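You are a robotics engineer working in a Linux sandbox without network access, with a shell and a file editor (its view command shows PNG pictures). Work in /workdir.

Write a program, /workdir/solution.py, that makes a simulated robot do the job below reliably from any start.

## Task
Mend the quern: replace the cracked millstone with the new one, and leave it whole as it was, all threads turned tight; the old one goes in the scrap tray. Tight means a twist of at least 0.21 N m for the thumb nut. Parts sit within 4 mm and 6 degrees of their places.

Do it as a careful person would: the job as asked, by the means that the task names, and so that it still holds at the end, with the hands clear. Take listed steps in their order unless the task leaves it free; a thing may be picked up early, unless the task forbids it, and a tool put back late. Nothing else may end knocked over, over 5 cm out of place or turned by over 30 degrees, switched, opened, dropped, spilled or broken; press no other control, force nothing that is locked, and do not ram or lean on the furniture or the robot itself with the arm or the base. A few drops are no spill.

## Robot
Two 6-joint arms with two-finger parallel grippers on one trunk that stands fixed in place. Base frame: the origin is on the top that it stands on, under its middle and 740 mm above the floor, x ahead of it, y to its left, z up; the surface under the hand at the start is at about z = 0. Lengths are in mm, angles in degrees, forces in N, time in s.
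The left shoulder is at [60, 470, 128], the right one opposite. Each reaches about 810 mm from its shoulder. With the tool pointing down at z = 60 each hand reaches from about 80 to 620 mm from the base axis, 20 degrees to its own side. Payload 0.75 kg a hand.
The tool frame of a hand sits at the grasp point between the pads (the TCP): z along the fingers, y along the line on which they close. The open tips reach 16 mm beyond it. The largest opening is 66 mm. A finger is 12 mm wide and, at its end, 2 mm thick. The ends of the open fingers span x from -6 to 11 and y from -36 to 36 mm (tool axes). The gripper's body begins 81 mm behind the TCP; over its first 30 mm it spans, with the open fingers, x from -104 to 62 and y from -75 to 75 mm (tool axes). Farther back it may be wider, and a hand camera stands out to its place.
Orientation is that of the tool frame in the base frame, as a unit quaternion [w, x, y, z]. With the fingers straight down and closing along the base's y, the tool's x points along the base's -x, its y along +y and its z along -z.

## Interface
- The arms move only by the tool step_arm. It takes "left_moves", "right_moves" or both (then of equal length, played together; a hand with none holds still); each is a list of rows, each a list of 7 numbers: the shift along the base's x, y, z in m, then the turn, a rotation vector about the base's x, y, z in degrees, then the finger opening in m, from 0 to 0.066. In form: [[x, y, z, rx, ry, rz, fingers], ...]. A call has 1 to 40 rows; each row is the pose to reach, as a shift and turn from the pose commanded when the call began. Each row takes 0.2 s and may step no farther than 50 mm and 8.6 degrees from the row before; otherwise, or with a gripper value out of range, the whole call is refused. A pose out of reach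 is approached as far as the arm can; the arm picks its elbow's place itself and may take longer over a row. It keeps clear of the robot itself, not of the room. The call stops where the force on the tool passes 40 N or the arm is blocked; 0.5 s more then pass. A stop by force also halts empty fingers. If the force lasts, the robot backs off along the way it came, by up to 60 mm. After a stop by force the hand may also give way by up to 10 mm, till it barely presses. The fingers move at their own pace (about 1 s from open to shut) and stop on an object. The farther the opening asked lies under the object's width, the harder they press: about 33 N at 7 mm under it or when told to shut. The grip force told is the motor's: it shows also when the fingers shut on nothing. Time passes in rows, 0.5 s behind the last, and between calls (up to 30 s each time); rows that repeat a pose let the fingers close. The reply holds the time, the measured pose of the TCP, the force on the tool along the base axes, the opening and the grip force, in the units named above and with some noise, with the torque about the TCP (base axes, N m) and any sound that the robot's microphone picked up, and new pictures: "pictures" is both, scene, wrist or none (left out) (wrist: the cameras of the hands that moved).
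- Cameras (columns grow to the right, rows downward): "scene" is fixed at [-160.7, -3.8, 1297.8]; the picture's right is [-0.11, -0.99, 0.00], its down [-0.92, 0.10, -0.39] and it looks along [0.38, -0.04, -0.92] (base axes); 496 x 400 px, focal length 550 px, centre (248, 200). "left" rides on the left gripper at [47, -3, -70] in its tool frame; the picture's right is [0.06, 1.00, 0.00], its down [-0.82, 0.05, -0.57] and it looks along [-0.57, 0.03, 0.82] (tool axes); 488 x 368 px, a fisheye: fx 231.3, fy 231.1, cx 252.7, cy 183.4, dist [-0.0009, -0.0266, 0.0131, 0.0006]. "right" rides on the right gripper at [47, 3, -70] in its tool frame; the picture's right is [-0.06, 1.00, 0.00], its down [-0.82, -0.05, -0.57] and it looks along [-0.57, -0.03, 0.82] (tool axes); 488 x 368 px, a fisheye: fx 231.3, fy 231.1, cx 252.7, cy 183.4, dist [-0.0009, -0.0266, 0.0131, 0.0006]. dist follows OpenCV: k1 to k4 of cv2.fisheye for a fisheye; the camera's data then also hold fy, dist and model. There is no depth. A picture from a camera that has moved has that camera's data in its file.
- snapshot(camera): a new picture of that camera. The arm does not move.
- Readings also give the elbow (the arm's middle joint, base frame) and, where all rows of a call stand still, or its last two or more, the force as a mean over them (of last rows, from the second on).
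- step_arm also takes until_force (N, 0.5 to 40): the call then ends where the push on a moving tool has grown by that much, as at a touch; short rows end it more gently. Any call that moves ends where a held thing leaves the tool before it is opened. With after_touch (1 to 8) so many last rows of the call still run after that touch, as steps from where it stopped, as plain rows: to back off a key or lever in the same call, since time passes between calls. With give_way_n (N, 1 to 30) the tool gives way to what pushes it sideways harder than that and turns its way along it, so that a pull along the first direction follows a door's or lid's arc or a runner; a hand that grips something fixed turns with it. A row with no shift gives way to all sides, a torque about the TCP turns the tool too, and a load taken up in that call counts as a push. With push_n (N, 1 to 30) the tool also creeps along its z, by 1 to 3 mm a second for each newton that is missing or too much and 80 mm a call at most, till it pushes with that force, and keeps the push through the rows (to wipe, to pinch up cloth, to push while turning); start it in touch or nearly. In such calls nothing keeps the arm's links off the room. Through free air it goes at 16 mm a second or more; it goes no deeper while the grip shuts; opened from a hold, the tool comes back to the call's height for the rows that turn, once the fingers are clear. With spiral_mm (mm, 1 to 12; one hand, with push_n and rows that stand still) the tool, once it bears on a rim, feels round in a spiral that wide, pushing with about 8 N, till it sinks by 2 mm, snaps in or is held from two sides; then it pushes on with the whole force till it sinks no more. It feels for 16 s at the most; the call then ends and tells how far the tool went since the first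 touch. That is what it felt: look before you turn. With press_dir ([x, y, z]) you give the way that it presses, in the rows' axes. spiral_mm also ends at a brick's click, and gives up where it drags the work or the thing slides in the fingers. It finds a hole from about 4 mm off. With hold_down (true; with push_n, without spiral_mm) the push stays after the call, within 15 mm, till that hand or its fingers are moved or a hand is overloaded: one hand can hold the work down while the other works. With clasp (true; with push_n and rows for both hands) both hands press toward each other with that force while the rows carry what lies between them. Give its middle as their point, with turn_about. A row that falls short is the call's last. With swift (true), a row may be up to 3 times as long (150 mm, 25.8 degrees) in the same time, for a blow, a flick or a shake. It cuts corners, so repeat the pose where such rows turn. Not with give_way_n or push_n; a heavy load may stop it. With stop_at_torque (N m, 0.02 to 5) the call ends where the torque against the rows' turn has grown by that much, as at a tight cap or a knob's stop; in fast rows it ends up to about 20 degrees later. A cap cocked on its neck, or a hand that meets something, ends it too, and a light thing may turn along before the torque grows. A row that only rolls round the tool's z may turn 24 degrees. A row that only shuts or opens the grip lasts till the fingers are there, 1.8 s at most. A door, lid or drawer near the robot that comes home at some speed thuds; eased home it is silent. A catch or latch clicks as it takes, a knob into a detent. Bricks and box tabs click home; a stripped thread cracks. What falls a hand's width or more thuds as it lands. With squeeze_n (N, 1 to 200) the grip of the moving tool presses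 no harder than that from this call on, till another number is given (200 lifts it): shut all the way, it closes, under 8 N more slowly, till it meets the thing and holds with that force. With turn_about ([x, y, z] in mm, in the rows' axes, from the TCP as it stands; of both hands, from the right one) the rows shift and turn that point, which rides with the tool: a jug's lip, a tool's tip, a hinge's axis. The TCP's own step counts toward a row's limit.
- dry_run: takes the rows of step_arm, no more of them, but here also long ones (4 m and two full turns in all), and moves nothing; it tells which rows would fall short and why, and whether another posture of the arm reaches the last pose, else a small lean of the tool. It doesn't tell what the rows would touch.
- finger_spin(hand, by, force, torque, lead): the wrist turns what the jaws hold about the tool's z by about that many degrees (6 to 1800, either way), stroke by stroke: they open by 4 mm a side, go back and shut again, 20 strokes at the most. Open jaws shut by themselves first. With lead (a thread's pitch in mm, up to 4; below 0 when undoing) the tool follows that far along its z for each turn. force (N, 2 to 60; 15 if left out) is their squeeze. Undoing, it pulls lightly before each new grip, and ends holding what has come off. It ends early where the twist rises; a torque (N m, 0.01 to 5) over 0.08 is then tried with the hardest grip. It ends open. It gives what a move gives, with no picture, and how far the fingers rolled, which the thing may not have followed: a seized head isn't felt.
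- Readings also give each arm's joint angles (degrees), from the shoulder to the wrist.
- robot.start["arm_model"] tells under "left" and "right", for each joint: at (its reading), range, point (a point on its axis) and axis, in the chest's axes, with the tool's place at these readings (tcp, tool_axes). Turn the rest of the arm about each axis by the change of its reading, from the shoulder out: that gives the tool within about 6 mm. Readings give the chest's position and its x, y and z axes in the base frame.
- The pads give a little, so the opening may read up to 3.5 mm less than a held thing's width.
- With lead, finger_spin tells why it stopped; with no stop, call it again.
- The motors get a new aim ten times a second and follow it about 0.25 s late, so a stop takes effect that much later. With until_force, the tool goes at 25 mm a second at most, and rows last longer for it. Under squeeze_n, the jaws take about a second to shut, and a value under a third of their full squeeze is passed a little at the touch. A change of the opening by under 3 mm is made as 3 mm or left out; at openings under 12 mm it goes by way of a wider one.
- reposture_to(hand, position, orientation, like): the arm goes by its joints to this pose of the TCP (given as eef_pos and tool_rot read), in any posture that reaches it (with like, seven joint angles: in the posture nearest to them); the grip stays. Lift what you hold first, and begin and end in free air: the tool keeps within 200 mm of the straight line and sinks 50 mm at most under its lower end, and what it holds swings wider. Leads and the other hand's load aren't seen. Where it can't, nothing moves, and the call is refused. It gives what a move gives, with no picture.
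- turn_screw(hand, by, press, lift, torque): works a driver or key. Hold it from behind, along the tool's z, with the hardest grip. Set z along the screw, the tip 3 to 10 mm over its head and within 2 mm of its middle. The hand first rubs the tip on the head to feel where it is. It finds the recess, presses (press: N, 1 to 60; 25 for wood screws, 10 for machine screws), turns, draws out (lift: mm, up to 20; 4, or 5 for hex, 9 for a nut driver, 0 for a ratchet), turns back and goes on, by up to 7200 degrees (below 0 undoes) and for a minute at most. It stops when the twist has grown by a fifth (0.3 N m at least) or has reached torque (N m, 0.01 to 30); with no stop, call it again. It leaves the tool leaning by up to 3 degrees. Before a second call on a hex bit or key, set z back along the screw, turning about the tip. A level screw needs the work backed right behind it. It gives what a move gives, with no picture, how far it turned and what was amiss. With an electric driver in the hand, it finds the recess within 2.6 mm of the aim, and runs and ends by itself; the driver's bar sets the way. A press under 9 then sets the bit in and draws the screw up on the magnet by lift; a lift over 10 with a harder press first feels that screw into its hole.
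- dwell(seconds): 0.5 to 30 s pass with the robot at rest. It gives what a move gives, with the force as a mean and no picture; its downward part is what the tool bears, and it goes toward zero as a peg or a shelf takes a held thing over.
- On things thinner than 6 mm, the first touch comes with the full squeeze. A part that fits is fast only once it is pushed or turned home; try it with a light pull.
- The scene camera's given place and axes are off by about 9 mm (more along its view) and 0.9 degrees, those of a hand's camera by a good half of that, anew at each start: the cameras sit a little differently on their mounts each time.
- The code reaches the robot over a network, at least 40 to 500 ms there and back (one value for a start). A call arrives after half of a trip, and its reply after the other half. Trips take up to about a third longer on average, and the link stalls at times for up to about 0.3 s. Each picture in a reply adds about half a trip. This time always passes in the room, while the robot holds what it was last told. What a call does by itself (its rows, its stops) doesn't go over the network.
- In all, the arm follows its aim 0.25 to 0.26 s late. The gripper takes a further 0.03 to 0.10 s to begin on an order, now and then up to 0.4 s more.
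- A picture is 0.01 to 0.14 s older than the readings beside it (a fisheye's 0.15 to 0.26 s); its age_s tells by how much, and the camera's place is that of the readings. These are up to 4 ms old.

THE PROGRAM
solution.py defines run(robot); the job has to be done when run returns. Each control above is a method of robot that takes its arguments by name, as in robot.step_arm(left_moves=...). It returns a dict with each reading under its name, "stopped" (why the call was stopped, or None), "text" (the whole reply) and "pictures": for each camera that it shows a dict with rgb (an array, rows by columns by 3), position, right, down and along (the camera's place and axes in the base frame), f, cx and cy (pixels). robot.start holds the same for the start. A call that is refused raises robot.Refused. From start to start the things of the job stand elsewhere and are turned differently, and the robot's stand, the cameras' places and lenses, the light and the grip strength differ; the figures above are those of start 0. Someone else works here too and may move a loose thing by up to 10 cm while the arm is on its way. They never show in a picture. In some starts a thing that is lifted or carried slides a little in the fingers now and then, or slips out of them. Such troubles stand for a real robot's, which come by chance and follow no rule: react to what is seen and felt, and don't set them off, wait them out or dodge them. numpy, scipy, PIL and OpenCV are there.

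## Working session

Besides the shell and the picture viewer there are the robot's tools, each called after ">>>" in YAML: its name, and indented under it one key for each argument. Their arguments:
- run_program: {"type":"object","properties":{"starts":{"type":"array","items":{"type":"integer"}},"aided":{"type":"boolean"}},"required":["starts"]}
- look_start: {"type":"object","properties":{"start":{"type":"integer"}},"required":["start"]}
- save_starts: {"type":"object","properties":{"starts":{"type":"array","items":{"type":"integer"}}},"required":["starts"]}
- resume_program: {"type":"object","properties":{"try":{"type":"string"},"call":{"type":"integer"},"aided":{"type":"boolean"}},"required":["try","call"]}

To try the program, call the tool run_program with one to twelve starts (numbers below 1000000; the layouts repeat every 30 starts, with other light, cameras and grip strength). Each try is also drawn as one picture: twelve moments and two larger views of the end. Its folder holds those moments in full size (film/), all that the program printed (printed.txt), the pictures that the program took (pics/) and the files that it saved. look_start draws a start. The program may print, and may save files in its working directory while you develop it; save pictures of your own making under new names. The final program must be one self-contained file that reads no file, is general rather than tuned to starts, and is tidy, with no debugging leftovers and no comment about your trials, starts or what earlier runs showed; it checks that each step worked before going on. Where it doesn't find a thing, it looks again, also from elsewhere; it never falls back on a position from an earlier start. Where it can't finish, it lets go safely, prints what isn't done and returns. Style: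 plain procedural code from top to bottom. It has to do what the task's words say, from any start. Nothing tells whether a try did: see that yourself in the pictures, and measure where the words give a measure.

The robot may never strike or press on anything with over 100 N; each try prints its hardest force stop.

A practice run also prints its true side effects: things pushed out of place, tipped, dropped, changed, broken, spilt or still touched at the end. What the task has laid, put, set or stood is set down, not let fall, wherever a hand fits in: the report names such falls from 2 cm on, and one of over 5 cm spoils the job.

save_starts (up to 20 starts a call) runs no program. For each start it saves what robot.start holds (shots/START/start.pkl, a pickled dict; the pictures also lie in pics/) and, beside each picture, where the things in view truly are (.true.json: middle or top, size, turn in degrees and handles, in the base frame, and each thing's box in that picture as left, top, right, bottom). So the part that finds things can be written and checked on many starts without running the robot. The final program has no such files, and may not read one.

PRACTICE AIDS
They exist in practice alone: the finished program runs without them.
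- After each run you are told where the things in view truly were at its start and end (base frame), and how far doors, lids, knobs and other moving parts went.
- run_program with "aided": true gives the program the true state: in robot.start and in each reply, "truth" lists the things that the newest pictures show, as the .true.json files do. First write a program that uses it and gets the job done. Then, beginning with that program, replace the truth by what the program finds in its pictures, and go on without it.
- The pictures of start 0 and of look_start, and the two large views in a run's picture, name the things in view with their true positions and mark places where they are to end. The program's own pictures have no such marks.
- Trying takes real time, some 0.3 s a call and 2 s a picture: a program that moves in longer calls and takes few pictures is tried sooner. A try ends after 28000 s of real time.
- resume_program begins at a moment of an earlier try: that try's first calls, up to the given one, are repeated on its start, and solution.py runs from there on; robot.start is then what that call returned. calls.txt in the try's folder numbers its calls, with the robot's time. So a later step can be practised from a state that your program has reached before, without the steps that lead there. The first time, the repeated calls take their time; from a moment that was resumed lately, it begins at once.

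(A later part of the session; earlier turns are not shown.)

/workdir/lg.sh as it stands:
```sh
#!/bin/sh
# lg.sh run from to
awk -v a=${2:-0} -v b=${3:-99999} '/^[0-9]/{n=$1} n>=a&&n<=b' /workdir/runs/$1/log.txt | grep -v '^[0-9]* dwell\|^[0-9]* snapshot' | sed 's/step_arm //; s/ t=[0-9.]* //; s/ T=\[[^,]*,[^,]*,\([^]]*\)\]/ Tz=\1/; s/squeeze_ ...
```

>>> run_program:
  starts: [60,61,62,63,66,67,68,70,72,75,76,77]
  aided: true

```text
start 60: the program ran to its end; ended at 967 s after 544 calls; force stops 0; side effects: none; picture: runs/043_start60/film.png
truly, at the start (base frame, mm): quern base middle [317.0, -12.0, 75.0], turned -48.0 degrees; millstone middle [303.0, 202.0, 40.0], turned 93.0 degrees; quern crank middle [312.0, -6.0, 140.0], turned -48.0 degrees; thumb nut middle [311.0, -5.0, 130.0], turned -48.0 degrees; cracked millstone middle [311.0, -5.0, 94.0], turned -48.0 degrees; scrap top [244.0, -213.0, 15.0], turned -88.0 degrees; scrap tray middle [244.0, -213.0, 22.0], turned -88.0 degrees; quern board middle [308.0, -18.0, 6.0], turned -88.0 degrees; quern leaflet middle [645.0, -22.0, 133.0], turned -77.0 degrees
truly, at the end (base frame, mm): quern base middle [316.0, -14.0, 75.0], turned -48.0 degrees; millstone middle [309.0, -6.0, 94.0], turned -48.0 degrees; quern crank middle [311.0, -9.0, 139.0], turned -48.0 degrees; thumb nut middle [309.0, -7.0, 130.0], turned -159.0 degrees; cracked millstone middle [244.0, -214.0, 44.0], turned 167.0 degrees; scrap top [243.0, -213.0, 15.0], turned -88.0 degrees; scrap tray middle [243.0, -213.0, 22.0], turned -88.0 degrees
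CHECKPOINT 0 78
CHECKPOINT 1 200
CHECKPOINT 2 236
CHECKPOINT 3 286
CHECKPOINT 4 342
CHECKPOINT 5 397
CHECKPOINT 6 539
mended
calls 544 real 1909 cpu 89

start 61: the program ran to its end; ended at 854 s after 510 calls; force stops 0; side effects: none; picture: runs/043_start61/film.png
truly, at the start (base frame, mm): quern base middle [320.0, 42.0, 75.0], turned -73.0 degrees; millstone middle [151.0, 163.0, 40.0], turned 151.0 degrees; quern crank middle [318.0, 49.0, 140.0], turned -73.0 degrees; thumb nut middle [317.0, 51.0, 130.0], turned -73.0 degrees; cracked millstone middle [317.0, 51.0, 94.0], turned -73.0 degrees; scrap top [209.0, -151.0, 15.0], turned -94.0 degrees; quern board middle [293.0, 36.0, 6.0], turned -94.0 degrees; scrap tray middle [209.0, -151.0, 22.0], turned -94.0 degrees; quern leaflet middle [655.0, 30.0, 133.0], turned -87.0 degrees
truly, at the end (base frame, mm): quern base middle [318.0, 44.0, 75.0], turned -74.0 degrees; millstone middle [315.0, 54.0, 94.0], turned -74.0 degrees; quern crank middle [315.0, 52.0, 139.0], turned -74.0 degrees; thumb nut middle [315.0, 53.0, 130.0], turned 151.0 degrees; cracked millstone middle [208.0, -154.0, 44.0], turned -65.0 degrees; scrap top [209.0, -150.0, 15.0], turned -94.0 degrees; scrap tray middle [209.0, -150.0, 22.0], turned -94.0 degrees
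CHECKPOINT 0 73
CHECKPOINT 1 186
CHECKPOINT 2 221
CHECKPOINT 3 269
CHECKPOINT 4 317
CHECKPOINT 5 366
CHECKPOINT 6 505
mended
calls 510 real 1830 cpu 99

start 62: the simulator could not run this start; take another

start 63: the simulator could not run this start; take another

start 66: the program ran to its end; ended at 925 s after 507 calls; force stops 0; side effects: none; picture: runs/043_start66/film.png
truly, at the start (base frame, mm): quern base middle [243.0, 43.0, 75.0], turned -102.0 degrees; millstone middle [187.0, 289.0, 40.0], turned -146.0 degrees; quern crank middle [245.0, 50.0, 140.0], turned -102.0 degrees; thumb nut middle [245.0, 52.0, 130.0], turned -102.0 degrees; cracked millstone middle [245.0, 52.0, 94.0], turned -102.0 degrees; scrap top [226.0, -149.0, 15.0], turned -83.0 degrees; scrap tray middle [226.0, -149.0, 22.0], turned -83.0 degrees; quern board middle [272.0, 51.0, 6.0], turned -83.0 degrees; quern leaflet middle [615.0, -10.0, 133.0], turned -90.0 degrees
truly, at the end (base frame, mm): quern base middle [243.0, 44.0, 75.0], turned -102.0 degrees; millstone middle [244.0, 53.0, 94.0], turned -103.0 degrees; quern crank middle [244.0, 51.0, 139.0], turned -104.0 degrees; thumb nut middle [245.0, 53.0, 130.0], turned 143.0 degrees; cracked millstone middle [225.0, -149.0, 44.0], turned -98.0 degrees; scrap top [226.0, -149.0, 15.0], turned -83.0 degrees; scrap tray middle [226.0, -149.0, 22.0], turned -83.0 degrees
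CHECKPOINT 0 72
CHECKPOINT 1 177
CHECKPOINT 2 214
CHECKPOINT 3 265
CHECKPOINT 4 324
CHECKPOINT 5 375
CHECKPOINT 6 502
mended
calls 507 real 1866 cpu 89

start 67: the program ran to its end; ended at 895 s after 556 calls; force stops 0; side effects: none; picture: runs/043_start67/film.png
truly, at the start (base frame, mm): quern base middle [312.0, 50.0, 75.0], turned -93.0 degrees; millstone middle [158.0, 163.0, 40.0], turned -91.0 degrees; quern crank middle [313.0, 57.0, 140.0], turned -93.0 degrees; thumb nut middle [313.0, 59.0, 130.0], turned -93.0 degrees; cracked millstone middle [313.0, 59.0, 94.0], turned -93.0 degrees; scrap top [205.0, -114.0, 15.0], turned -96.0 degrees; scrap tray middle [205.0, -114.0, 22.0], turned -96.0 degrees; quern board middle [293.0, 71.0, 6.0], turned -96.0 degrees; quern leaflet middle [625.0, -18.0, 133.0], turned -79.0 degrees
truly, at the end (base frame, mm): quern base middle [311.0, 52.0, 75.0], turned -93.0 degrees; millstone middle [311.0, 62.0, 94.0], turned -93.0 degrees; quern crank middle [310.0, 60.0, 139.0], turned -93.0 degrees; thumb nut middle [311.0, 61.0, 130.0], turned 135.0 degrees; cracked millstone middle [205.0, -116.0, 44.0], turned -81.0 degrees; scrap top [204.0, -113.0, 15.0], turned -96.0 degrees; scrap tray middle [204.0, -113.0, 22.0], turned -96.0 degrees; quern board middle [293.0, 72.0, 6.0], turned -96.0 degrees
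CHECKPOINT 0 73
CHECKPOINT 1 192
CHECKPOINT 2 227
CHECKPOINT 3 279
CHECKPOINT 4 339
CHECKPOINT 5 395
CHECKPOINT 6 551
mended
calls 556 real 1952 cpu 90

start 68: the program did not end by itself; ended at 460 s after 260 calls; force stops 0; side effects: mm stone old is still touched; picture: runs/043_start68/film.png
truly, at the start (base frame, mm): quern base middle [358.0, 36.0, 75.0], turned -86.0 degrees; millstone middle [195.0, 199.0, 40.0], turned -71.0 degrees; quern crank middle [358.0, 43.0, 140.0], turned -86.0 degrees; thumb nut middle [357.0, 46.0, 130.0], turned -86.0 degrees; cracked millstone middle [357.0, 46.0, 94.0], turned -86.0 degrees; scrap top [269.0, -141.0, 15.0], turned -88.0 degrees; scrap tray middle [269.0, -141.0, 22.0], turned -88.0 degrees; quern board middle [334.0, 54.0, 6.0], turned -88.0 degrees; quern leaflet middle [648.0, 20.0, 133.0], turned -95.0 degrees
truly, at the end (base frame, mm): quern base middle [357.0, 35.0, 75.0], turned -86.0 degrees; millstone middle [195.0, 199.0, 40.0], turned -71.0 degrees; quern crank middle [368.0, 227.0, 36.0], turned -44.0 degrees; thumb nut middle [290.0, 211.0, 18.0], turned -95.0 degrees; cracked millstone middle [439.0, -202.0, 119.0], turned -103.0 degrees; scrap top [269.0, -141.0, 15.0], turned -88.0 degrees; scrap tray middle [269.0, -141.0, 22.0], turned -88.0 degrees; quern leaflet middle [648.0, 20.0, 133.0], turned -95.0 degrees; quern board middle [334.0, 54.0, 6.0], turned -88.0 degrees
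CHECKPOINT 0 75
CHECKPOINT 1 186
CHECKPOINT 2 223

start 70: the program crashed; ended at 1384 s after 873 calls; force stops 0; side effects: none; picture: runs/043_start70/film.png
truly, at the start (base frame, mm): quern base middle [293.0, 71.0, 75.0], turned -107.0 degrees; millstone middle [275.0, 271.0, 40.0], turned 146.0 degrees; quern crank middle [295.0, 78.0, 140.0], turned -107.0 degrees; thumb nut middle [295.0, 80.0, 130.0], turned -107.0 degrees; cracked millstone middle [295.0, 80.0, 94.0], turned -107.0 degrees; scrap top [263.0, -139.0, 15.0], turned -79.0 degrees; scrap tray middle [263.0, -139.0, 22.0], turned -79.0 degrees; quern board middle [294.0, 64.0, 6.0], turned -79.0 degrees; quern leaflet middle [636.0, 36.0, 133.0], turned -84.0 degrees
truly, at the end (base frame, mm): quern base middle [293.0, 72.0, 75.0], turned -107.0 degrees; millstone middle [296.0, 82.0, 94.0], turned -95.0 degrees; quern crank middle [295.0, 79.0, 140.0], turned -98.0 degrees; thumb nut middle [366.0, 244.0, 18.0], turned -160.0 degrees; cracked millstone middle [262.0, -139.0, 44.0], turned -109.0 degrees; scrap top [264.0, -138.0, 15.0], turned -79.0 degrees; quern board middle [295.0, 65.0, 6.0], turned -79.0 degrees; scrap tray middle [264.0, -138.0, 22.0], turned -79.0 degrees; quern leaflet middle [636.0, 36.0, 133.0], turned -84.0 degrees
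CHECKPOINT 0 71
CHECKPOINT 1 201
CHECKPOINT 2 237
CHECKPOINT 3 290
CHECKPOINT 4 342
calls 873 real 3063 cpu 255
Traceback (most recent call last):
  File "solution.py", line 3, in run
    def run(robot): devrun(robot)
                    ~~~~~~^^^^^^^
  File "/workdir/hx.py", line 88, in devrun
    action(); tr(*ALL); save(str(k + 1))
    ~~~~~~^^
  File "/workdir/core.py", line 1522, in fit_crank
    shift(nearest_arm(S.base), S.crank, lambda: seat_of(S.crank), mount)
    ~~~~~^^^^^^^^^^^^^^^^^^^^^^^^^^^^^^^^^^^^^^^^^^^^^^^^^^^^^^^^^^^^^^^
  File "/workdir/core.py", line 1462, in shift
    raise Stuck(f"the {part.name} could not be put in its place")
core.Stuck: the crank could not be put in its place

start 72: the program ran to its end; ended at 1018 s after 572 calls; force stops 0; side effects: none; picture: runs/043_start72/film.png
truly, at the start (base frame, mm): quern base middle [289.0, -25.0, 75.0], turned -72.0 degrees; millstone middle [228.0, 187.0, 40.0], turned -53.0 degrees; quern crank middle [287.0, -18.0, 140.0], turned -72.0 degrees; thumb nut middle [286.0, -16.0, 130.0], turned -72.0 degrees; cracked millstone middle [286.0, -16.0, 94.0], turned -72.0 degrees; scrap top [267.0, -230.0, 15.0], turned -88.0 degrees; scrap tray middle [267.0, -230.0, 22.0], turned -88.0 degrees; quern board middle [330.0, -34.0, 6.0], turned -88.0 degrees; quern leaflet middle [636.0, -16.0, 133.0], turned -93.0 degrees
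truly, at the end (base frame, mm): quern base middle [287.0, -27.0, 75.0], turned -71.0 degrees; millstone middle [283.0, -18.0, 94.0], turned -71.0 degrees; quern crank middle [284.0, -20.0, 139.0], turned -70.0 degrees; thumb nut middle [284.0, -18.0, 130.0], turned -177.0 degrees; cracked millstone middle [268.0, -231.0, 44.0], turned -88.0 degrees; scrap top [267.0, -229.0, 15.0], turned -88.0 degrees; scrap tray middle [267.0, -229.0, 22.0], turned -88.0 degrees
CHECKPOINT 0 70
CHECKPOINT 1 195
CHECKPOINT 2 235
CHECKPOINT 3 283
CHECKPOINT 4 336
CHECKPOINT 5 410
CHECKPOINT 6 567
mended
calls 572 real 1983 cpu 87

start 75: the simulator could not run this start; take another

start 76: the simulator could not run this start; take another

start 77: the simulator could not run this start; take another
```

```bash
cd /workdir; nproc; free -g; ls runs | tail -12; python3 sm.py 043; sh lg.sh 043_start68 223 400 200 | tail -32
```

```text
2
               total        used        free      shared  buff/cache   available
Mem:               3           0           3           0           0           3
Swap:              0           0           0
043_start60
043_start61
043_start62
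043_start63
043_start66
043_start67
043_start68
043_start70
043_start72
043_start75
043_start76
043_start77
== 043_start60
 ck 78 200 236 286 342 397 539 t 966.9 fmax (13, 336)
 low 74:tray:0.41
  338 on0F -0.4 | 393 on0T -0.8 | 438 on0T 8.5 | 534 tight 0.37 | 539 mended | 544 calls 544 real 1909 cpu 89
== 043_start61
 ck 73 186 221 269 317 366 505 t 853.7 fmax (12, 215)
  313 on0F 0.6 | 362 on0T -1.9 | 408 on0T 8.0 | 500 tight 0.37 | 505 mended | 510 calls 510 real 1830 cpu 99
== 043_start62
 ck 71 191 228 t 542.0 fmax (13, 184)
  
== 043_start63
 ck 71 211 247 t 497.8 fmax (12, 240)
 low 277:tray:0.49 288:tray:0.40
  
== 043_start66
 ck 72 177 214 265 324 375 502 t 925.4 fmax (15, 406)
  320 on0F 0.3 | 371 on0T -1.5 | 409 on0T 8.7 | 497 tight 0.4 | 502 mended | 507 calls 507 real 1866 cpu 89
== 043_start67
 ck 73 192 227 279 339 395 551 t 895.0 fmax (14, 332)
  335 on0F 0.1 | 391 on0T -0.9 | 437 on0T 8.1 | 546 tight 0.39 | 551 mended | 556 calls 556 real 1952 cpu 90
== 043_start68
 ck 75 186 223 t 459.8 fmax (14, 216)
  
== 043_start70
 ck 71 201 237 290 342 t 1383.1 fmax (25, 230)
 low 221:crank:0.32 226:crank:0.33 233:crank:0.31 237:crank:0.48 359:crank:0.33 364:crank:0.31 370:crank:0.30 382:crank:0.36 385:crank:0.33 392:crank:0.32 399:crank:0.29 406:crank:0.30 410:crank:0.34 415:crank:0.29 421:crank:0.31 428:crank:0.30 435:crank:0.28 442:crank:0.32 446:crank:0.27 469:crank:0.33 472:crank:0.35 476:crank:0.32 482:crank:0.37 490:crank:0.36 494:crank:0.29
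  338 on0F -0.1 | 392 on0T 6.3 | 393  # the left tool went since the first touch: [-1.9, 1.6, 1.2] | 399 on1T 6.1 | 400  # the left tool went since the first touch: [1.3, 0.6, -0.3] | 406 on2T 5.9 | 435 on0T 5.9 | 436 STOPPED stopped in row 2 (left hand): it sank and bears again, or is held from two sides;  | 436  # the left tool went since the first touch: [0.3, 0.2, -5.4] | 442 on1T 0.5 | 490 on0T -0.3 | 537 on0T -0.2 | 587 on0T -0.8 | 640 on0T 5.2 | 641 STOPPED stopped in row 2 (left hand): it sank and bears again, or is held from two sides;  | 641  # the left tool went since the first touch: [-0.1, 0.3, -5.3] | 647 on1T -0.3 | 700 on0T 4.6 | 701  # the left tool went since the first touch: [0.4, 0.8, 0.7] | 707 on1T 5.2 | 708 STOPPED stopped in row 2 (left hand): it sank and bears again, or is held from two sides;  | 708  # the left tool went since the first touch: [-0.5, -1.2, -5.8] | 714 on2T -0.9 | 761 on0T 4.7 | 762  # the left tool went since the first touch: [0.2, 0.8, -0.4] | 768 on1T -0.6 | 818 on0T 2.5 | 865 on0T -0.8 | 873 calls 873 real 3063 cpu 255
  P: ~~~~~^^^^^^^^^^^^^^^^^^^^^^^^^^^^^^^^^^^^^^^^^^^^^^^^^^^^^^^^^^^^^^^ / File "/workdir/core.py", line 1462, in shift / raise Stuck(f"the {part.name} could not be put in its place") / core.Stuck: the crank could not be put in its place
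== 043_start72
 ck 70 195 235 283 336 410 567 t 1017.9 fmax (17, 274)
  332 on0F -0.2 | 406 on0T -0.4 | 463 on0T 9.0 | 562 tight 0.37 | 567 mended | 572 calls 572 real 1983 cpu 87
== 043_start75
 ck 70 186 226 276 t 526.7 fmax (15, 179)
  
== 043_start76
 ck 73 191 225 273 t 500.9 fmax (12, 249)
  315 STOPPED stopped in row 9 (left hand): the held thing left the tool; the commanded pose is  | 315  # heard: thud
  P: The new millstone slipped out of the fingers; looking for it. / The new millstone slipped out of the fingers; looking for it.
== 043_start77
 ck 74 190 226 277 t 508.8 fmax (13, 219)
  
227 r rows=2 at=[358.1 43.3 159.9] tilt=[23.4 -4.9] j7=-22.5 F=[1.8, 3.1, 1.3] Tz= 0.02 w=52.0/0.1
 quern seen 0.83 [357.8 42.7 10.6] yaw -87.0 tilt 0.1
 cracked millstone seen 0.82 [357.8 43. 64.6] yaw -86.7 tilt 0.1 change [0.1 0.3 0. 0. 0.1 0.3]
230 r rows=3 at=[357.6 43.8 131.2] tilt=[23.5 -5. ] j7=-23.3 F=[-0.5, 0.0, 1.0] Tz= 0.01 w=52.0/0.0
 quern seen 0.73 [357.9 42.8 10.5] yaw -87.0 tilt 0.0
 cracked millstone seen 0.80 [358. 43.3 64.5] yaw -86.9 tilt 0.1 change [ 0.1 0.5 -0. 0.1 -0. -0.2]
233 r rows=3 at=[356.4 42.9 113.2] tilt=[23.5 -4.8] j7=-24.2 F=[0.3, 0.6, 1.1] Tz= 0.03 w=52.0/0.0
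234 r rows=2 at=[356. 43. 111.4] tilt=[23.2 -4.7] j7=-24.0 F=[-0.3, -1.5, 0.6] Tz= 0.01 w=52.0/0.2
235 r rows=2 at=[358.6 43.1 108.6] tilt=[23.4 -5. ] j7=-24.0 F=[-1.1, -1.2, 0.9] Tz= 0.0 w=52.0/0.1
236 r rows=2 at=[359. 43.8 108.9] tilt=[23.5 -5.1] j7=-24.2 F=[1.8, 3.0, -0.6] Tz= 0.02 w=52.0/0.0
237 r rows=2 at=[358.8 43.6 109.3] tilt=[23.5 -5.1] j7=-24.1 F=[1.8, 2.9, -1.6] Tz= 0.0 w=52.0/0.1
238 r rows=2 at=[358.5 43.2 109.8] tilt=[23.3 -5. ] j7=-24.1 F=[0.5, 1.4, -1.6] Tz= -0.01 w=52.0/0.0
 quern seen 0.62 [357.9 42.7 9.8] yaw -86.4 tilt 0.0
 cracked millstone seen 0.71 [358. 43.3 64.4] yaw -87.0 tilt 0.1 change [ 0.1 0.6 0.6 0. 0. -0.7]
241 r rows=2 at=[358. 43.8 113.6] tilt=[23.9 -5.2] j7=-24.0 F=[3.6, 5.6, 0.4] Tz= 0.01 w=26.0/33.1
242 r rows=3 at=[356.9 42.3 116.5] tilt=[23.4 -4.8] j7=-23.6 F=[2.5, 4.2, -10.1] Tz= -0.05 w=26.0/33.6
243 r rows=3 at=[357.1 43.3 124.2] tilt=[23.4 -4.9] j7=-23.2 F=[0.0, 0.7, -8.3] Tz= -0.03 w=26.0/33.3
244 r rows=5 at=[357.4 43.4 139.8] tilt=[23.5 -5. ] j7=-23.0 F=[1.0, 0.9, -8.6] Tz= 0.02 w=26.0/32.6
245 r rows=5 at=[357.8 43.6 158.3] tilt=[23.6 -5. ] j7=-22.0 F=[0.7, 2.0, -9.3] Tz= -0.01 w=26.0/33.3
246 r rows=5 at=[357.7 44. 179.4] tilt=[23.9 -5.2] j7=-21.6 F=[0.5, 0.5, -8.5] Tz= 0.0 w=26.0/32.8
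247 r rows=8 at=[359.4 44.5 212.1] tilt=[25.3 -6.1] j7=-21.1 F=[-3.9, -6.3, -7.9] Tz= -0.02 w=26.0/32.7
 cracked millstone seen 0.79 [360.9 44.8 163.1] yaw -86.5 tilt 1.8 change [ 0.4 -0.6 -0.3 -1. -0.7 0.6]
250 r rows=10 at=[328.6 -1.6 216.4] tilt=[12.2 2.3] j7=-21.0 F=[-1.6, -0.9, -5.8] Tz= -0.03 w=26.0/32.5
251 r rows=18 at=[331.5 -39.2 215.6] tilt=[12.3 -6.7] j7=-1.5 F=[4.6, 7.2, -3.7] Tz= 0.02 w=26.0/33.0
252 r rows=16 at=[ 334.6 -103.2 210.9] tilt=[ 13.8 -21.4] j7=31.3 F=[3.0, 5.2, -3.6] Tz= -0.04 w=26.0/32.7
253 r rows=7 at=[ 335. -102.6 139.3] tilt=[ 14.4 -21.8] j7=34.8 F=[0.2, 0.8, -3.3] Tz= -0.07 w=26.0/32.6
 cracked millstone seen 0.76 [ 334.8 -102.2 89.2] yaw -133.2 tilt 0.6 change [-0.2 -0.2 -0.2 -0.4 0.5 0.2]
 scrap tray seen 0.50 [ 397.5 -272.6 11. ] yaw 1.0 tilt 0.0 change [ 128.1 -130.7 -0. -0. 0. -0.5]
256 r rows=5 at=[ 334.4 -104.4 203.9] tilt=[ 13.8 -21.6] j7=31.3 F=[0.6, 2.4, -7.6] Tz= 0.0 w=26.0/32.9
257 r rows=13 at=[ 437.9 -209.3 209.9] tilt=[ 22.2 -12.5] j7=-34.8 F=[-3.1, -2.7, -5.6] Tz= -0.02 w=26.0/33.1
258 r rows=6 at=[ 438.4 -205.6 140.3] tilt=[ 23.3 -12.5] j7=-40.1 F=[-0.5, 0.8, -4.2] Tz= 0.06 w=26.0/32.8
 cracked millstone seen 0.80 [ 438.5 -205.1 90.2] yaw -103.8 tilt 0.5 change [-0. 0.1 -0.1 0. 0.1 -0. ]
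```

```bash
cd /workdir; sh lg.sh 043_start70 335 470 190 | grep -v "quern seen" | head -170
```

```text
335 l rows=2 at=[290.8 78.2 107.4] tilt=[-0. -0.5] j7=66.1 F=[-1.7, 3.5, 14.3] Tz= 0.04 w=26.5/33.1
336 l rows=2 at=[290.9 78.2 107.4] tilt=[-0. -0.5] j7=66.1 F=[-2.5, 3.1, 6.6] Tz= 0.01 w=26.5/32.6
 new millstone seen 0.60 [288. 77.9 64.1] yaw -106.7 tilt 0.3 change [-0. -0. 0.2 -0. -0. 0.2]
 slip_on 0 False -0.0859762507643822
 truth millstone [296.0, 80.0, 94.0] yaw -107.0 tilt 0
 truth quern crank [180.0, 206.0, 36.0] yaw -82.0 tilt 0
 truth thumb nut [366.0, 244.0, 18.0] yaw -160.0 tilt 0
 truth quern base [292.0, 71.0, 75.0] yaw -107.0 tilt 0
339 l rows=2 at=[291.6 77.4 106.9] tilt=[-0.4 -0.6] j7=66.0 F=[0.8, 0.2, 0.7] Tz= 0.03 w=52.6/0.0
340 l rows=4 at=[290.6 78.6 148.6] tilt=[-0.1 -0.5] j7=65.9 F=[0.1, -0.8, -1.6] Tz= 0.02 w=52.6/0.1
 new millstone seen 0.76 [287.7 77.9 64.8] yaw -106.2 tilt 0.0 change [ 0.9 0.2 0.4 -0. 0. 0.4]
 truth quern base [292.0, 71.0, 75.0] yaw -107.0 tilt 0
 truth millstone [296.0, 80.0, 94.0] yaw -107.0 tilt 0
 truth cracked millstone [262.0, -139.0, 44.0] yaw -109.0 tilt 0
 truth quern crank [180.0, 206.0, 36.0] yaw -82.0 tilt 0
 truth thumb nut [366.0, 244.0, 18.0] yaw -160.0 tilt 0
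 truth scrap tray [263.0, -138.0, 22.0] yaw -79.0 tilt 0
 CHECKPOINT 4 342
343 l rows=2 at=[290.1 79. 170.4] tilt=[-0.1 -0.5] j7=65.9 F=[0.1, -0.8, -2.2] Tz= 0.0 w=52.6/0.1
344 l rows=15 at=[173. 200.7 174.9] tilt=[-0.7 -0.7] j7=-5.9 F=[1.7, -2.3, 1.1] Tz= 0.04 w=52.6/0.0
345 l rows=6 at=[171.7 203.4 116.7] tilt=[ 0.6 -0.1] j7=-6.4 F=[0.4, 0.0, 1.6] Tz= 0.03 w=52.6/0.1
 crank seen 0.80 [171.6 204.9 10.7] yaw -82.3 tilt 0.6 change [ -0.3 -0.1 0.1 0.8 -1.4 179.4]
348 l rows=6 at=[172.3 202.3 54.6] tilt=[0. 0.2] j7=-7.7 F=[1.3, 0.7, 1.5] Tz= -0.02 w=52.6/0.0
 crank seen 0.70 [171.7 205.2 11. ] yaw -82.4 tilt 1.0 change [ 0.1 0.3 0.3 -0.4 0.4 -0.1]
351 l rows=4 at=[173.8 203.8 33.2] tilt=[0.1 1.2] j7=-9.2 F=[0.1, -0.6, 1.9] Tz= -0.03 w=52.6/0.1
352 l rows=2 at=[173. 202.5 29.4] tilt=[0. 1.1] j7=-8.8 F=[0.0, 0.0, 0.9] Tz= 0.0 w=52.6/0.0
 crank seen 0.70 [171.8 204.9 10.8] yaw -82.4 tilt 1.0 change [ 0.2 -0.3 -0.2 0.2 -0. 0. ]
355 l rows=2 at=[172.6 202.4 28.5] tilt=[0. 1.1] j7=-8.7 F=[0.1, 0.0, 6.5] Tz= 0.03 w=29.5/33.0
356 l rows=3 at=[169.9 204.4 36.6] tilt=[0.3 1.4] j7=-8.5 F=[-0.5, -0.5, -5.1] Tz= 0.03 w=29.5/33.0
357 l rows=5 at=[171.4 203.3 54. ] tilt=[-0.1 0.9] j7=-8.3 F=[-0.1, 0.4, -5.4] Tz= 0.03 w=29.5/32.7
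 crank seen 0.33 [170. 207.8 35. ] yaw -76.6 tilt 16.2 change [-0.9 2.2 -1.8 16.2 1.9 5.8]
360 l rows=6 at=[172.9 204.6 178.6] tilt=[-0.1 1.1] j7=-8.2 F=[0.1, -0.1, -4.5] Tz= 0.0 w=29.5/33.1
361 l rows=9 at=[284.8 72.2 173.6] tilt=[0.7 0.3] j7=-37.6 F=[-2.8, 5.1, -3.9] Tz= 0.01 w=29.5/33.4
362 l rows=2 at=[288.2 73.7 168.4] tilt=[0.5 0.2] j7=-38.1 F=[2.5, -6.6, -0.4] Tz= -0.01 w=29.5/32.6
 crank seen 0.31 [287.1 72.1 153.6] yaw -105.0 tilt 25.6 change [ -1.7 -4.5 3. -25.1 7.3 1.3]
 new millstone seen 0.65 [287.5 77.7 65. ] yaw -106.0 tilt 0.0 change [-0.4 0.1 -0. -0. -0. 0. ]
365 l rows=2 at=[287.9 75.4 167.6] tilt=[-0.2 0.5] j7=-38.0 F=[3.3, -5.5, -1.1] Tz= -0.02 w=29.5/32.6
366 l rows=3 at=[288.1 77.1 161. ] tilt=[0.1 0.3] j7=-37.7 F=[3.9, -5.2, -0.5] Tz= -0.04 w=29.5/33.2
367 l rows=2 at=[287.2 76.6 160.9] tilt=[0.1 0.1] j7=-37.8 F=[0.5, -1.7, -3.4] Tz= 0.02 w=29.5/33.0
368 l rows=2 at=[286.9 75.1 161.3] tilt=[-0.2 -0. ] j7=-38.0 F=[2.0, -2.8, -2.4] Tz= -0.01 w=29.5/32.6
 crank seen 0.30 [285.9 73.4 146.9] yaw -105.2 tilt 25.9 change [ -1.6 -4.1 3. -24.7 7.1 0.9]
 new millstone seen 0.70 [287.3 77.7 64.8] yaw -106.1 tilt 0.0 change [ 0.1 -0.1 -0. 0. 0. 0. ]
 hover [-0.2 0.2 -0.4 0.2 0.2 0.1]
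371 l rows=3 at=[287. 74.6 155.8] tilt=[-0.1 -0. ] j7=-37.9 F=[0.7, -0.1, -0.8] Tz= 0.03 w=29.5/33.5
372 l rows=2 at=[286.3 75.1 152.8] tilt=[0.2 0.2] j7=-37.5 F=[0.8, -0.7, -0.3] Tz= 0.01 w=29.5/32.7
373 l rows=2 at=[286.1 74.6 147.6] tilt=[-0.1 0.4] j7=-37.7 F=[0.9, -1.7, -0.6] Tz= 0.02 w=29.5/33.2
374 l rows=2 at=[285.4 75.4 142.9] tilt=[0.1 0.5] j7=-38.2 F=[0.4, -0.9, 0.1] Tz= -0.03 w=29.5/33.0
375 l rows=2 at=[286.8 76.4 142.1] tilt=[0.3 0.3] j7=-38.2 F=[0.1, 1.1, -1.4] Tz= -0.02 w=29.5/33.4
376 l rows=2 at=[286.5 76.8 143.4] tilt=[0.5 0.3] j7=-37.7 F=[-2.2, 4.1, -3.8] Tz= 0.02 w=29.5/33.1
377 l rows=2 at=[286.6 76.5 144.3] tilt=[0.5 0.3] j7=-37.8 F=[0.0, -0.3, -4.7] Tz= 0.01 w=29.5/32.9
378 l rows=2 at=[287.4 74.9 146.2] tilt=[-0.3 -0.1] j7=-37.9 F=[1.6, -2.8, -2.9] Tz= 0.03 w=29.5/32.5
379 l rows=2 at=[287.2 74.8 146.5] tilt=[-0.2 -0.2] j7=-37.8 F=[1.1, -1.1, -3.9] Tz= -0.02 w=29.5/32.7
380 l rows=2 at=[285.8 74.2 146.8] tilt=[-0.4 0.2] j7=-37.9 F=[-0.2, -0.8, -2.2] Tz= 0.02 w=29.5/32.8
 crank seen 0.36 [285.9 69.1 124.6] yaw -104.5 tilt 25.9 change [ -0.6 -7.5 -4.5 -24.7 6.3 1.6]
 new millstone seen 0.66 [287.3 77.3 64.7] yaw -106.2 tilt 0.0 change [-0.1 -0. -0. 0. 0. -0. ]
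 hover [ 0.9 0.7 -1.4 0.5 -0.1 -0.1]
383 l rows=2 at=[286.3 75. 145.9] tilt=[-0.3 0.4] j7=-38.0 F=[-2.5, 3.7, -3.8] Tz= 0.02 w=29.5/33.2
 crank seen 0.33 [286.1 74. 127.7] yaw -105.0 tilt 24.2 change [ -0.9 -3.3 -0.4 -23.1 5.9 1. ]
 new millstone seen 0.72 [287.1 77.5 64.5] yaw -106.1 tilt 0.0 change [ 0.1 -0. -0. 0. 0. 0. ]
 hover [ 0.1 0.1 -0.8 0.3 -0.2 -0.1]
386 l rows=2 at=[287.6 75. 144.7] tilt=[-0.1 -0.1] j7=-37.7 F=[0.2, -0.1, 0.2] Tz= 0.01 w=29.5/33.4
387 l rows=2 at=[287.4 75.2 143.1] tilt=[0.1 0.1] j7=-37.9 F=[-1.0, -0.1, -0.2] Tz= 0.01 w=29.5/33.0
388 l rows=2 at=[285.8 75.6 139. ] tilt=[0.2 0. ] j7=-37.7 F=[0.2, -0.5, 4.3] Tz= 0.0 w=29.5/33.2
389 l rows=2 at=[287.2 76.7 137.5] tilt=[ 0.3 -0.1] j7=-37.9 F=[0.3, 1.5, 9.2] Tz= -0.06 w=29.5/33.4
390 l rows=2 at=[287.1 76.7 137.4] tilt=[ 0.1 -0. ] j7=-37.8 F=[1.1, -0.7, 8.9] Tz= -0.04 w=29.5/32.5
 crank seen 0.32 [286.2 78.7 115.9] yaw -107.2 tilt 1.1 change [-1.5 -0.6 -3.8 0.2 1.2 -1.2]
 new millstone seen 0.75 [287.2 77.3 64.5] yaw -106.1 tilt 0.0 change [-0.1 -0.2 -0. 0. -0. 0. ]
 slip_on 0 True 6.336284210499542
 truth millstone [296.0, 80.0, 94.0] yaw -107.0 tilt 0
 truth quern crank [295.0, 78.0, 145.0] yaw -98.0 tilt 0
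 truth thumb nut [366.0, 244.0, 18.0] yaw -160.0 tilt 0
 truth quern base [292.0, 71.0, 75.0] yaw -107.0 tilt 0
393push_n=5 spiral_mm=3 press_dir=[0, 0, -1] l rows=2 at=[285.3 78.3 138.8] tilt=[ 0.3 -0.2] j7=-37.5 F=[1.5, -0.9, 1.5] Tz= -0.03 w=29.5/33.0 # the left tool went since the first touch: [-1
394 l rows=3 at=[286.1 77.4 137.8] tilt=[ 0. -0.1] j7=-37.8 F=[-0.7, 2.2, 2.5] Tz= -0.01 w=29.5/32.7
395 l rows=3 at=[286.5 77. 137.4] tilt=[0.1 0.1] j7=-38.0 F=[-4.1, 10.1, 7.1] Tz= -0.08 w=29.5/32.7
396 l rows=2 at=[286.5 76.6 137. ] tilt=[0.1 0.1] j7=-38.0 F=[-5.8, 11.1, 11.3] Tz= -0.08 w=29.5/32.4
397 l rows=2 at=[286.5 76.5 137.1] tilt=[0.1 0.1] j7=-38.0 F=[2.8, -4.1, 6.0] Tz= -0.04 w=29.5/33.6
 crank seen 0.29 [285.9 75.6 115.6] yaw -107.9 tilt 1.1 change [-1.1 -3.4 -3.8 0.8 0.8 -1.8]
 new millstone seen 0.70 [286.7 77.1 64.4] yaw -106.1 tilt 0.0 change [-0.7 -0.2 -0. 0. -0. 0. ]
 slip_on 1 True 6.067006082508215
 truth millstone [295.0, 80.0, 94.0] yaw -105.0 tilt 0
 truth quern crank [295.0, 78.0, 145.0] yaw -98.0 tilt 0
 truth thumb nut [366.0, 244.0, 18.0] yaw -160.0 tilt 0
 truth quern base [292.0, 71.0, 75.0] yaw -107.0 tilt 0
400push_n=5 spiral_mm=3 press_dir=[0, 0, -1] l rows=2 at=[287.6 77.5 136.8] tilt=[-0.7 0.7] j7=-40.1 F=[1.9, -10.0, 6.3] Tz= -0.04 w=29.5/32.7 # the left tool went since the first touch: [1.
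401 l rows=3 at=[287.3 77.4 136.9] tilt=[-0.4 0.3] j7=-38.3 F=[-1.9, -3.7, 4.2] Tz= -0.16 w=29.5/33.1
402 l rows=3 at=[287.2 77.3 136.9] tilt=[-0.1 0.1] j7=-37.5 F=[-4.2, 0.8, 8.3] Tz= -0.16 w=29.5/33.1
403 l rows=3 at=[287.3 77.1 136.9] tilt=[0.1 0.1] j7=-37.1 F=[-5.1, 2.8, 9.0] Tz= -0.06 w=29.5/33.3
404 l rows=2 at=[287.2 77.2 137. ] tilt=[0.1 0.1] j7=-37.1 F=[0.6, -8.6, 4.3] Tz= -0.12 w=29.5/33.3
 crank seen 0.30 [286.2 77.1 122.6] yaw -103.2 tilt 15.6 change [ -1.5 -2.8 3.3 -15.2 4. 1.7]
 new millstone seen 0.61 [287. 77.7 64.4] yaw -106.1 tilt 0.0 change [ 0.6 0. -0. 0. 0. 0. ]
 slip_on 2 True 5.940847099322497
 truth millstone [296.0, 81.0, 94.0] yaw -104.0 tilt 0
 truth quern crank [296.0, 78.0, 145.0] yaw -97.0 tilt 0
 truth thumb nut [366.0, 244.0, 18.0] yaw -160.0 tilt 0
 truth quern base [292.0, 71.0, 75.0] yaw -107.0 tilt 0
407 l rows=3 at=[287.3 80.6 144.1] tilt=[0.5 0.4] j7=-36.3 F=[0.3, -9.8, -6.0] Tz= -0.01 w=29.5/33.4
408 l rows=5 at=[295.9 86.8 165.8] tilt=[ 0.8 -0.2] j7=-36.6 F=[0.6, -0.7, -4.9] Tz= -0.01 w=29.5/33.1
 crank seen 0.34 [296.9 81.4 142.5] yaw -101.8 tilt 23.6 change [ 0.2 -8.1 -6.4 -23.7 6.1 1.4]
411 l rows=2 at=[295.2 87.4 184.1] tilt=[ 0.3 -0.4] j7=-37.0 F=[-0.4, -0.1, -4.3] Tz= 0.02 w=29.5/33.0
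412 l rows=2 at=[286.5 77.8 183. ] tilt=[-0.3 -0.1] j7=-38.1 F=[-2.2, 3.8, -3.1] Tz= -0.04 w=29.5/32.6
413 l rows=2 at=[287.7 74.3 171.8] tilt=[-0.5 -0.1] j7=-38.0 F=[0.3, 0.3, 0.3] Tz= -0.01 w=29.5/33.4
 crank seen 0.29 [287.4 73.4 153.4] yaw -105.1 tilt 24.3 change [ -0.9 -3.3 -0.3 -22.8 7.1 0.9]
 new millstone seen 0.62 [286.8 77.7 64.8] yaw -105.8 tilt 0.0 change [-0.1 0.3 0. -0. -0. 0. ]
416 l rows=2 at=[285.7 73.6 168.5] tilt=[-0.1 0. ] j7=-37.3 F=[-1.2, 1.9, -1.4] Tz= -0.02 w=29.5/33.1
417 l rows=3 at=[284.9 75. 160.7] tilt=[0.3 0.2] j7=-37.3 F=[0.3, -0.8, -0.2] Tz= -0.01 w=29.5/32.7
418 l rows=2 at=[284.9 75. 160.4] tilt=[0.4 0.3] j7=-37.4 F=[-1.9, 0.9, -2.1] Tz= 0.03 w=29.5/32.9
419 l rows=2 at=[286.7 75.8 159.4] tilt=[0.4 0.3] j7=-37.5 F=[-1.7, 3.7, -3.1] Tz= -0.04 w=29.5/32.9
 crank seen 0.31 [285.7 74.3 144.4] yaw -104.9 tilt 26.4 change [ -1.6 -4.1 2.8 -25.7 7.2 0.7]
 new millstone seen 0.62 [287.1 77.9 64.5] yaw -105.8 tilt 0.0 change [-0. 0.2 -0. -0. 0. 0. ]
 hover [-0.2 -0.5 1.6 -0.4 -0.2 -0.1]
422 l rows=3 at=[287.6 75. 156.6] tilt=[0.1 0.1] j7=-37.8 F=[2.4, -4.6, -1.0] Tz= -0.04 w=29.5/32.9
423 l rows=2 at=[286.1 74.1 151. ] tilt=[-0.3 0.4] j7=-37.8 F=[2.6, -3.6, -0.5] Tz= 0.02 w=29.5/33.3
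424 l rows=2 at=[286.1 76.8 145.5] tilt=[0.4 0.3] j7=-37.5 F=[2.7, -6.1, -1.3] Tz= 0.0 w=29.5/32.6
425 l rows=2 at=[286.2 76.8 145.7] tilt=[0.3 0.3] j7=-37.8 F=[1.1, -2.2, -1.2] Tz= 0.01 w=29.5/32.9
426 l rows=2 at=[286.9 75.1 145.2] tilt=[-0.2 -0. ] j7=-37.5 F=[2.7, -4.3, -1.5] Tz= -0.01 w=29.5/32.7
 crank seen 0.30 [286.9 78. 130.7] yaw -104.6 tilt 1.3 change [-0.6 0.3 3.2 0.4 1.4 1.1]
 new millstone seen 0.66 [286.9 77.7 64.6] yaw -105.8 tilt 0.0 change [ 0.1 -0. -0. 0. 0. 0. ]
 hover [-0.6 0.1 0. 0.3 0.1 -0.1]
429 l rows=2 at=[286.3 76.3 141.1] tilt=[-0.1 0. ] j7=-37.5 F=[0.1, -1.2, 0.6] Tz= -0.03 w=29.5/33.1
430 l rows=2 at=[286.6 76.3 138.2] tilt=[0.2 0.2] j7=-37.7 F=[-2.8, 4.8, 3.0] Tz= 0.0 w=29.5/33.0
431 l rows=2 at=[286.8 76.5 137.9] tilt=[0.3 0.3] j7=-37.7 F=[0.2, 1.2, 6.2] Tz= 0.0 w=29.5/33.5
432 l rows=2 at=[287.7 76.7 137.1] tilt=[0.2 0. ] j7=-37.6 F=[-1.7, 7.3, 14.9] Tz= -0.1 w=29.5/32.6
433 l rows=2 at=[287.6 76.8 137.2] tilt=[0.2 0. ] j7=-37.6 F=[-1.1, 4.3, 3.7] Tz= -0.04 w=29.5/32.7
 crank seen 0.28 [287. 78.2 116.3] yaw -106.4 tilt 1.1 change [-1.2 -1.1 -3.1 0.6 0.6 -0.7]
 new millstone seen 0.62 [287.4 77.5 64.5] yaw -105.8 tilt 0.0 change [ 0.1 -0.1 -0. 0. 0. 0. ]
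 slip_on 0 True 5.918916448794903
 truth millstone [296.0, 81.0, 94.0] yaw -103.0 tilt 0
 truth quern crank [296.0, 78.0, 145.0] yaw -98.0 tilt 0
 truth thumb nut [366.0, 244.0, 18.0] yaw -160.0 tilt 0
 truth quern base [292.0, 71.0, 75.0] yaw -107.0 tilt 0
436push_n=5 spiral_mm=3 press_dir=[0, 0, -1] l rows=2 at=[287.9 77. 131.8] tilt=[0.4 0.7] j7=-39.6 F=[-0.7, 1.6, -2.1] Tz= -0.01 w=29.5/33.0 STOPPED stopped in row 2 (left hand): it sank and
437 l rows=2 at=[287.8 75.9 131.8] tilt=[0.4 0.2] j7=-37.8 F=[0.7, 0.9, 2.8] Tz= 0.0 w=29.5/32.6
438 l rows=2 at=[287.8 76. 131.8] tilt=[-0.2 -0.3] j7=-37.7 F=[1.0, 0.3, 5.7] Tz= -0.08 w=29.5/33.0
439 l rows=2 at=[287.7 76. 131.7] tilt=[-0.2 -0.2] j7=-37.7 F=[-1.1, 4.7, 10.4] Tz= -0.07 w=29.5/32.9
440 l rows=2 at=[287.7 76. 131.8] tilt=[-0.4 -0.2] j7=-37.7 F=[0.0, 1.5, 0.0] Tz= -0.04 w=29.5/33.1
 crank seen 0.32 [287.4 77.1 114.9] yaw -104.7 tilt 6.6 change [-1. -1.2 0.9 -6.1 1.1 1.1]
 new millstone seen 0.60 [287.8 76.6 64.5] yaw -105.9 tilt 0.0 change [ 0.1 -0.6 -0. 0. 0. -0. ]
 slip_on 1 True 0.4945189937649985
 truth millstone [296.0, 80.0, 94.0] yaw -102.0 tilt 0
 truth quern crank [296.0, 78.0, 140.0] yaw -98.0 tilt 1
 truth thumb nut [366.0, 244.0, 18.0] yaw -160.0 tilt 0
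 truth quern base [293.0, 71.0, 75.0] yaw -107.0 tilt 0
443 l rows=2 at=[287.7 75.9 132. ] tilt=[-0.4 -0.2] j7=-37.7 F=[-0.7, 0.9, -0.6] Tz= -0.05 w=52.6/0.1
444 l rows=4 at=[287.8 75.8 179.7] tilt=[-0.6 -0.4] j7=-37.8 F=[0.2, -0.3, -2.3] Tz= -0.04 w=52.6/0.2
 crank seen 0.27 [287. 77.3 114.4] yaw -106.7 tilt 0.0 change [ 0.2 0.2 0.5 -0. 0. -1. ]
 crank seen 0.76 [287.6 76.6 113.1] yaw -98.1 tilt 0.0 change [ 0.8 -0.5 -0.7 0. 0. 7.7]
447 l rows=2 at=[288. 75.8 182. ] tilt=[-0.9 -0.5] j7=-37.8 F=[0.9, -0.9, -1.7] Tz= -0.02 w=52.6/0.0
448 l rows=3 at=[287.2 76.8 215.7] tilt=[-1.3 -0.7] j7=-37.8 F=[-1.8, 2.3, -2.5] Tz= -0.01 w=52.6/0.1
 crank seen 0.82 [287.5 76.8 113.2] yaw -98.2 tilt 0.0 change [ 0.8 -0.7 -0.6 -0. 0. -0.1]
451 l rows=4 at=[286.2 74.9 182.7] tilt=[-0.5 -0.5] j7=-30.0 F=[0.0, 0.1, 2.2] Tz= -0.03 w=52.6/0.0
 crank seen 0.79 [287.4 76.7 112.8] yaw -98.3 tilt 0.0 change [ 0.8 -0.5 -0.3 0. 0. 0. ]
454 l rows=3 at=[287.3 72.8 156.1] tilt=[ 0.1 -0.3] j7=-29.8 F=[0.9, 0.5, 1.7] Tz= 0.0 w=52.6/0.1
 crank seen 0.74 [287.7 76.4 112.8] yaw -98.1 tilt 0.1 change [ 0.7 -0.6 0.1 0. -0. 0.1]
457 l rows=4 at=[287.2 73.1 133.3] tilt=[-0.1 0.2] j7=-30.2 F=[0.1, -0.6, 2.0] Tz= -0.03 w=52.6/0.0
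458 l rows=2 at=[286.4 74.2 130.6] tilt=[0.1 0.3] j7=-30.2 F=[-0.1, -1.3, 2.0] Tz= -0.01 w=52.6/0.0
459 l rows=2 at=[288.1 75. 129.2] tilt=[0.5 0.1] j7=-30.1 F=[-1.1, 3.3, -0.3] Tz= -0.01 w=52.6/0.0
460 l rows=2 at=[287.9 74.4 129.5] tilt=[ 0.3 -0. ] j7=-29.8 F=[2.2, -4.0, -0.1] Tz= -0.01 w=52.6/0.0
461 l rows=2 at=[287.2 73.2 131. ] tilt=[ 0. -0.3] j7=-29.7 F=[2.9, -5.5, 0.1] Tz= -0.06 w=52.6/0.1
 crank seen 0.70 [287.8 76.8 113.4] yaw -98.1 tilt 0.1 change [ 0.6 -0.5 0.6 -0. 0.1 0.1]
464 l rows=2 at=[287.1 73.4 131.5] tilt=[ 0. -0.3] j7=-30.2 F=[3.6, -5.4, 0.5] Tz= -0.06 w=29.5/33.4
465 l rows=3 at=[286.5 74.3 136.4] tilt=[ 0.4 -0.1] j7=-29.9 F=[1.1, -1.7, -4.6] Tz= 0.0 w=29.5/32.2
466 l rows=5 at=[287.3 72.6 156.6] tilt=[ 0.4 -0.1] j7=-30.3 F=[-0.5, -0.7, -4.8] Tz= -0.01 w=29.5/33.3
467 l rows=4 at=[287.6 73. 169.8] tilt=[-0.1 -0.3] j7=-30.2 F=[0.7, -0.8, -4.0] Tz= -0.01 w=29.5/32.6
 crank seen 0.33 [286.7 72.8 155.8] yaw -96.1 tilt 26.0 change [ -1.5 -3.2 3.2 -25.4 4.8 1.4]
470 l rows=2 at=[285.9 72.5 172.2] tilt=[-0.4 -0.2] j7=-38.2 F=[3.7, -6.0, -0.4] Tz= -0.01 w=29.5/33.3
```

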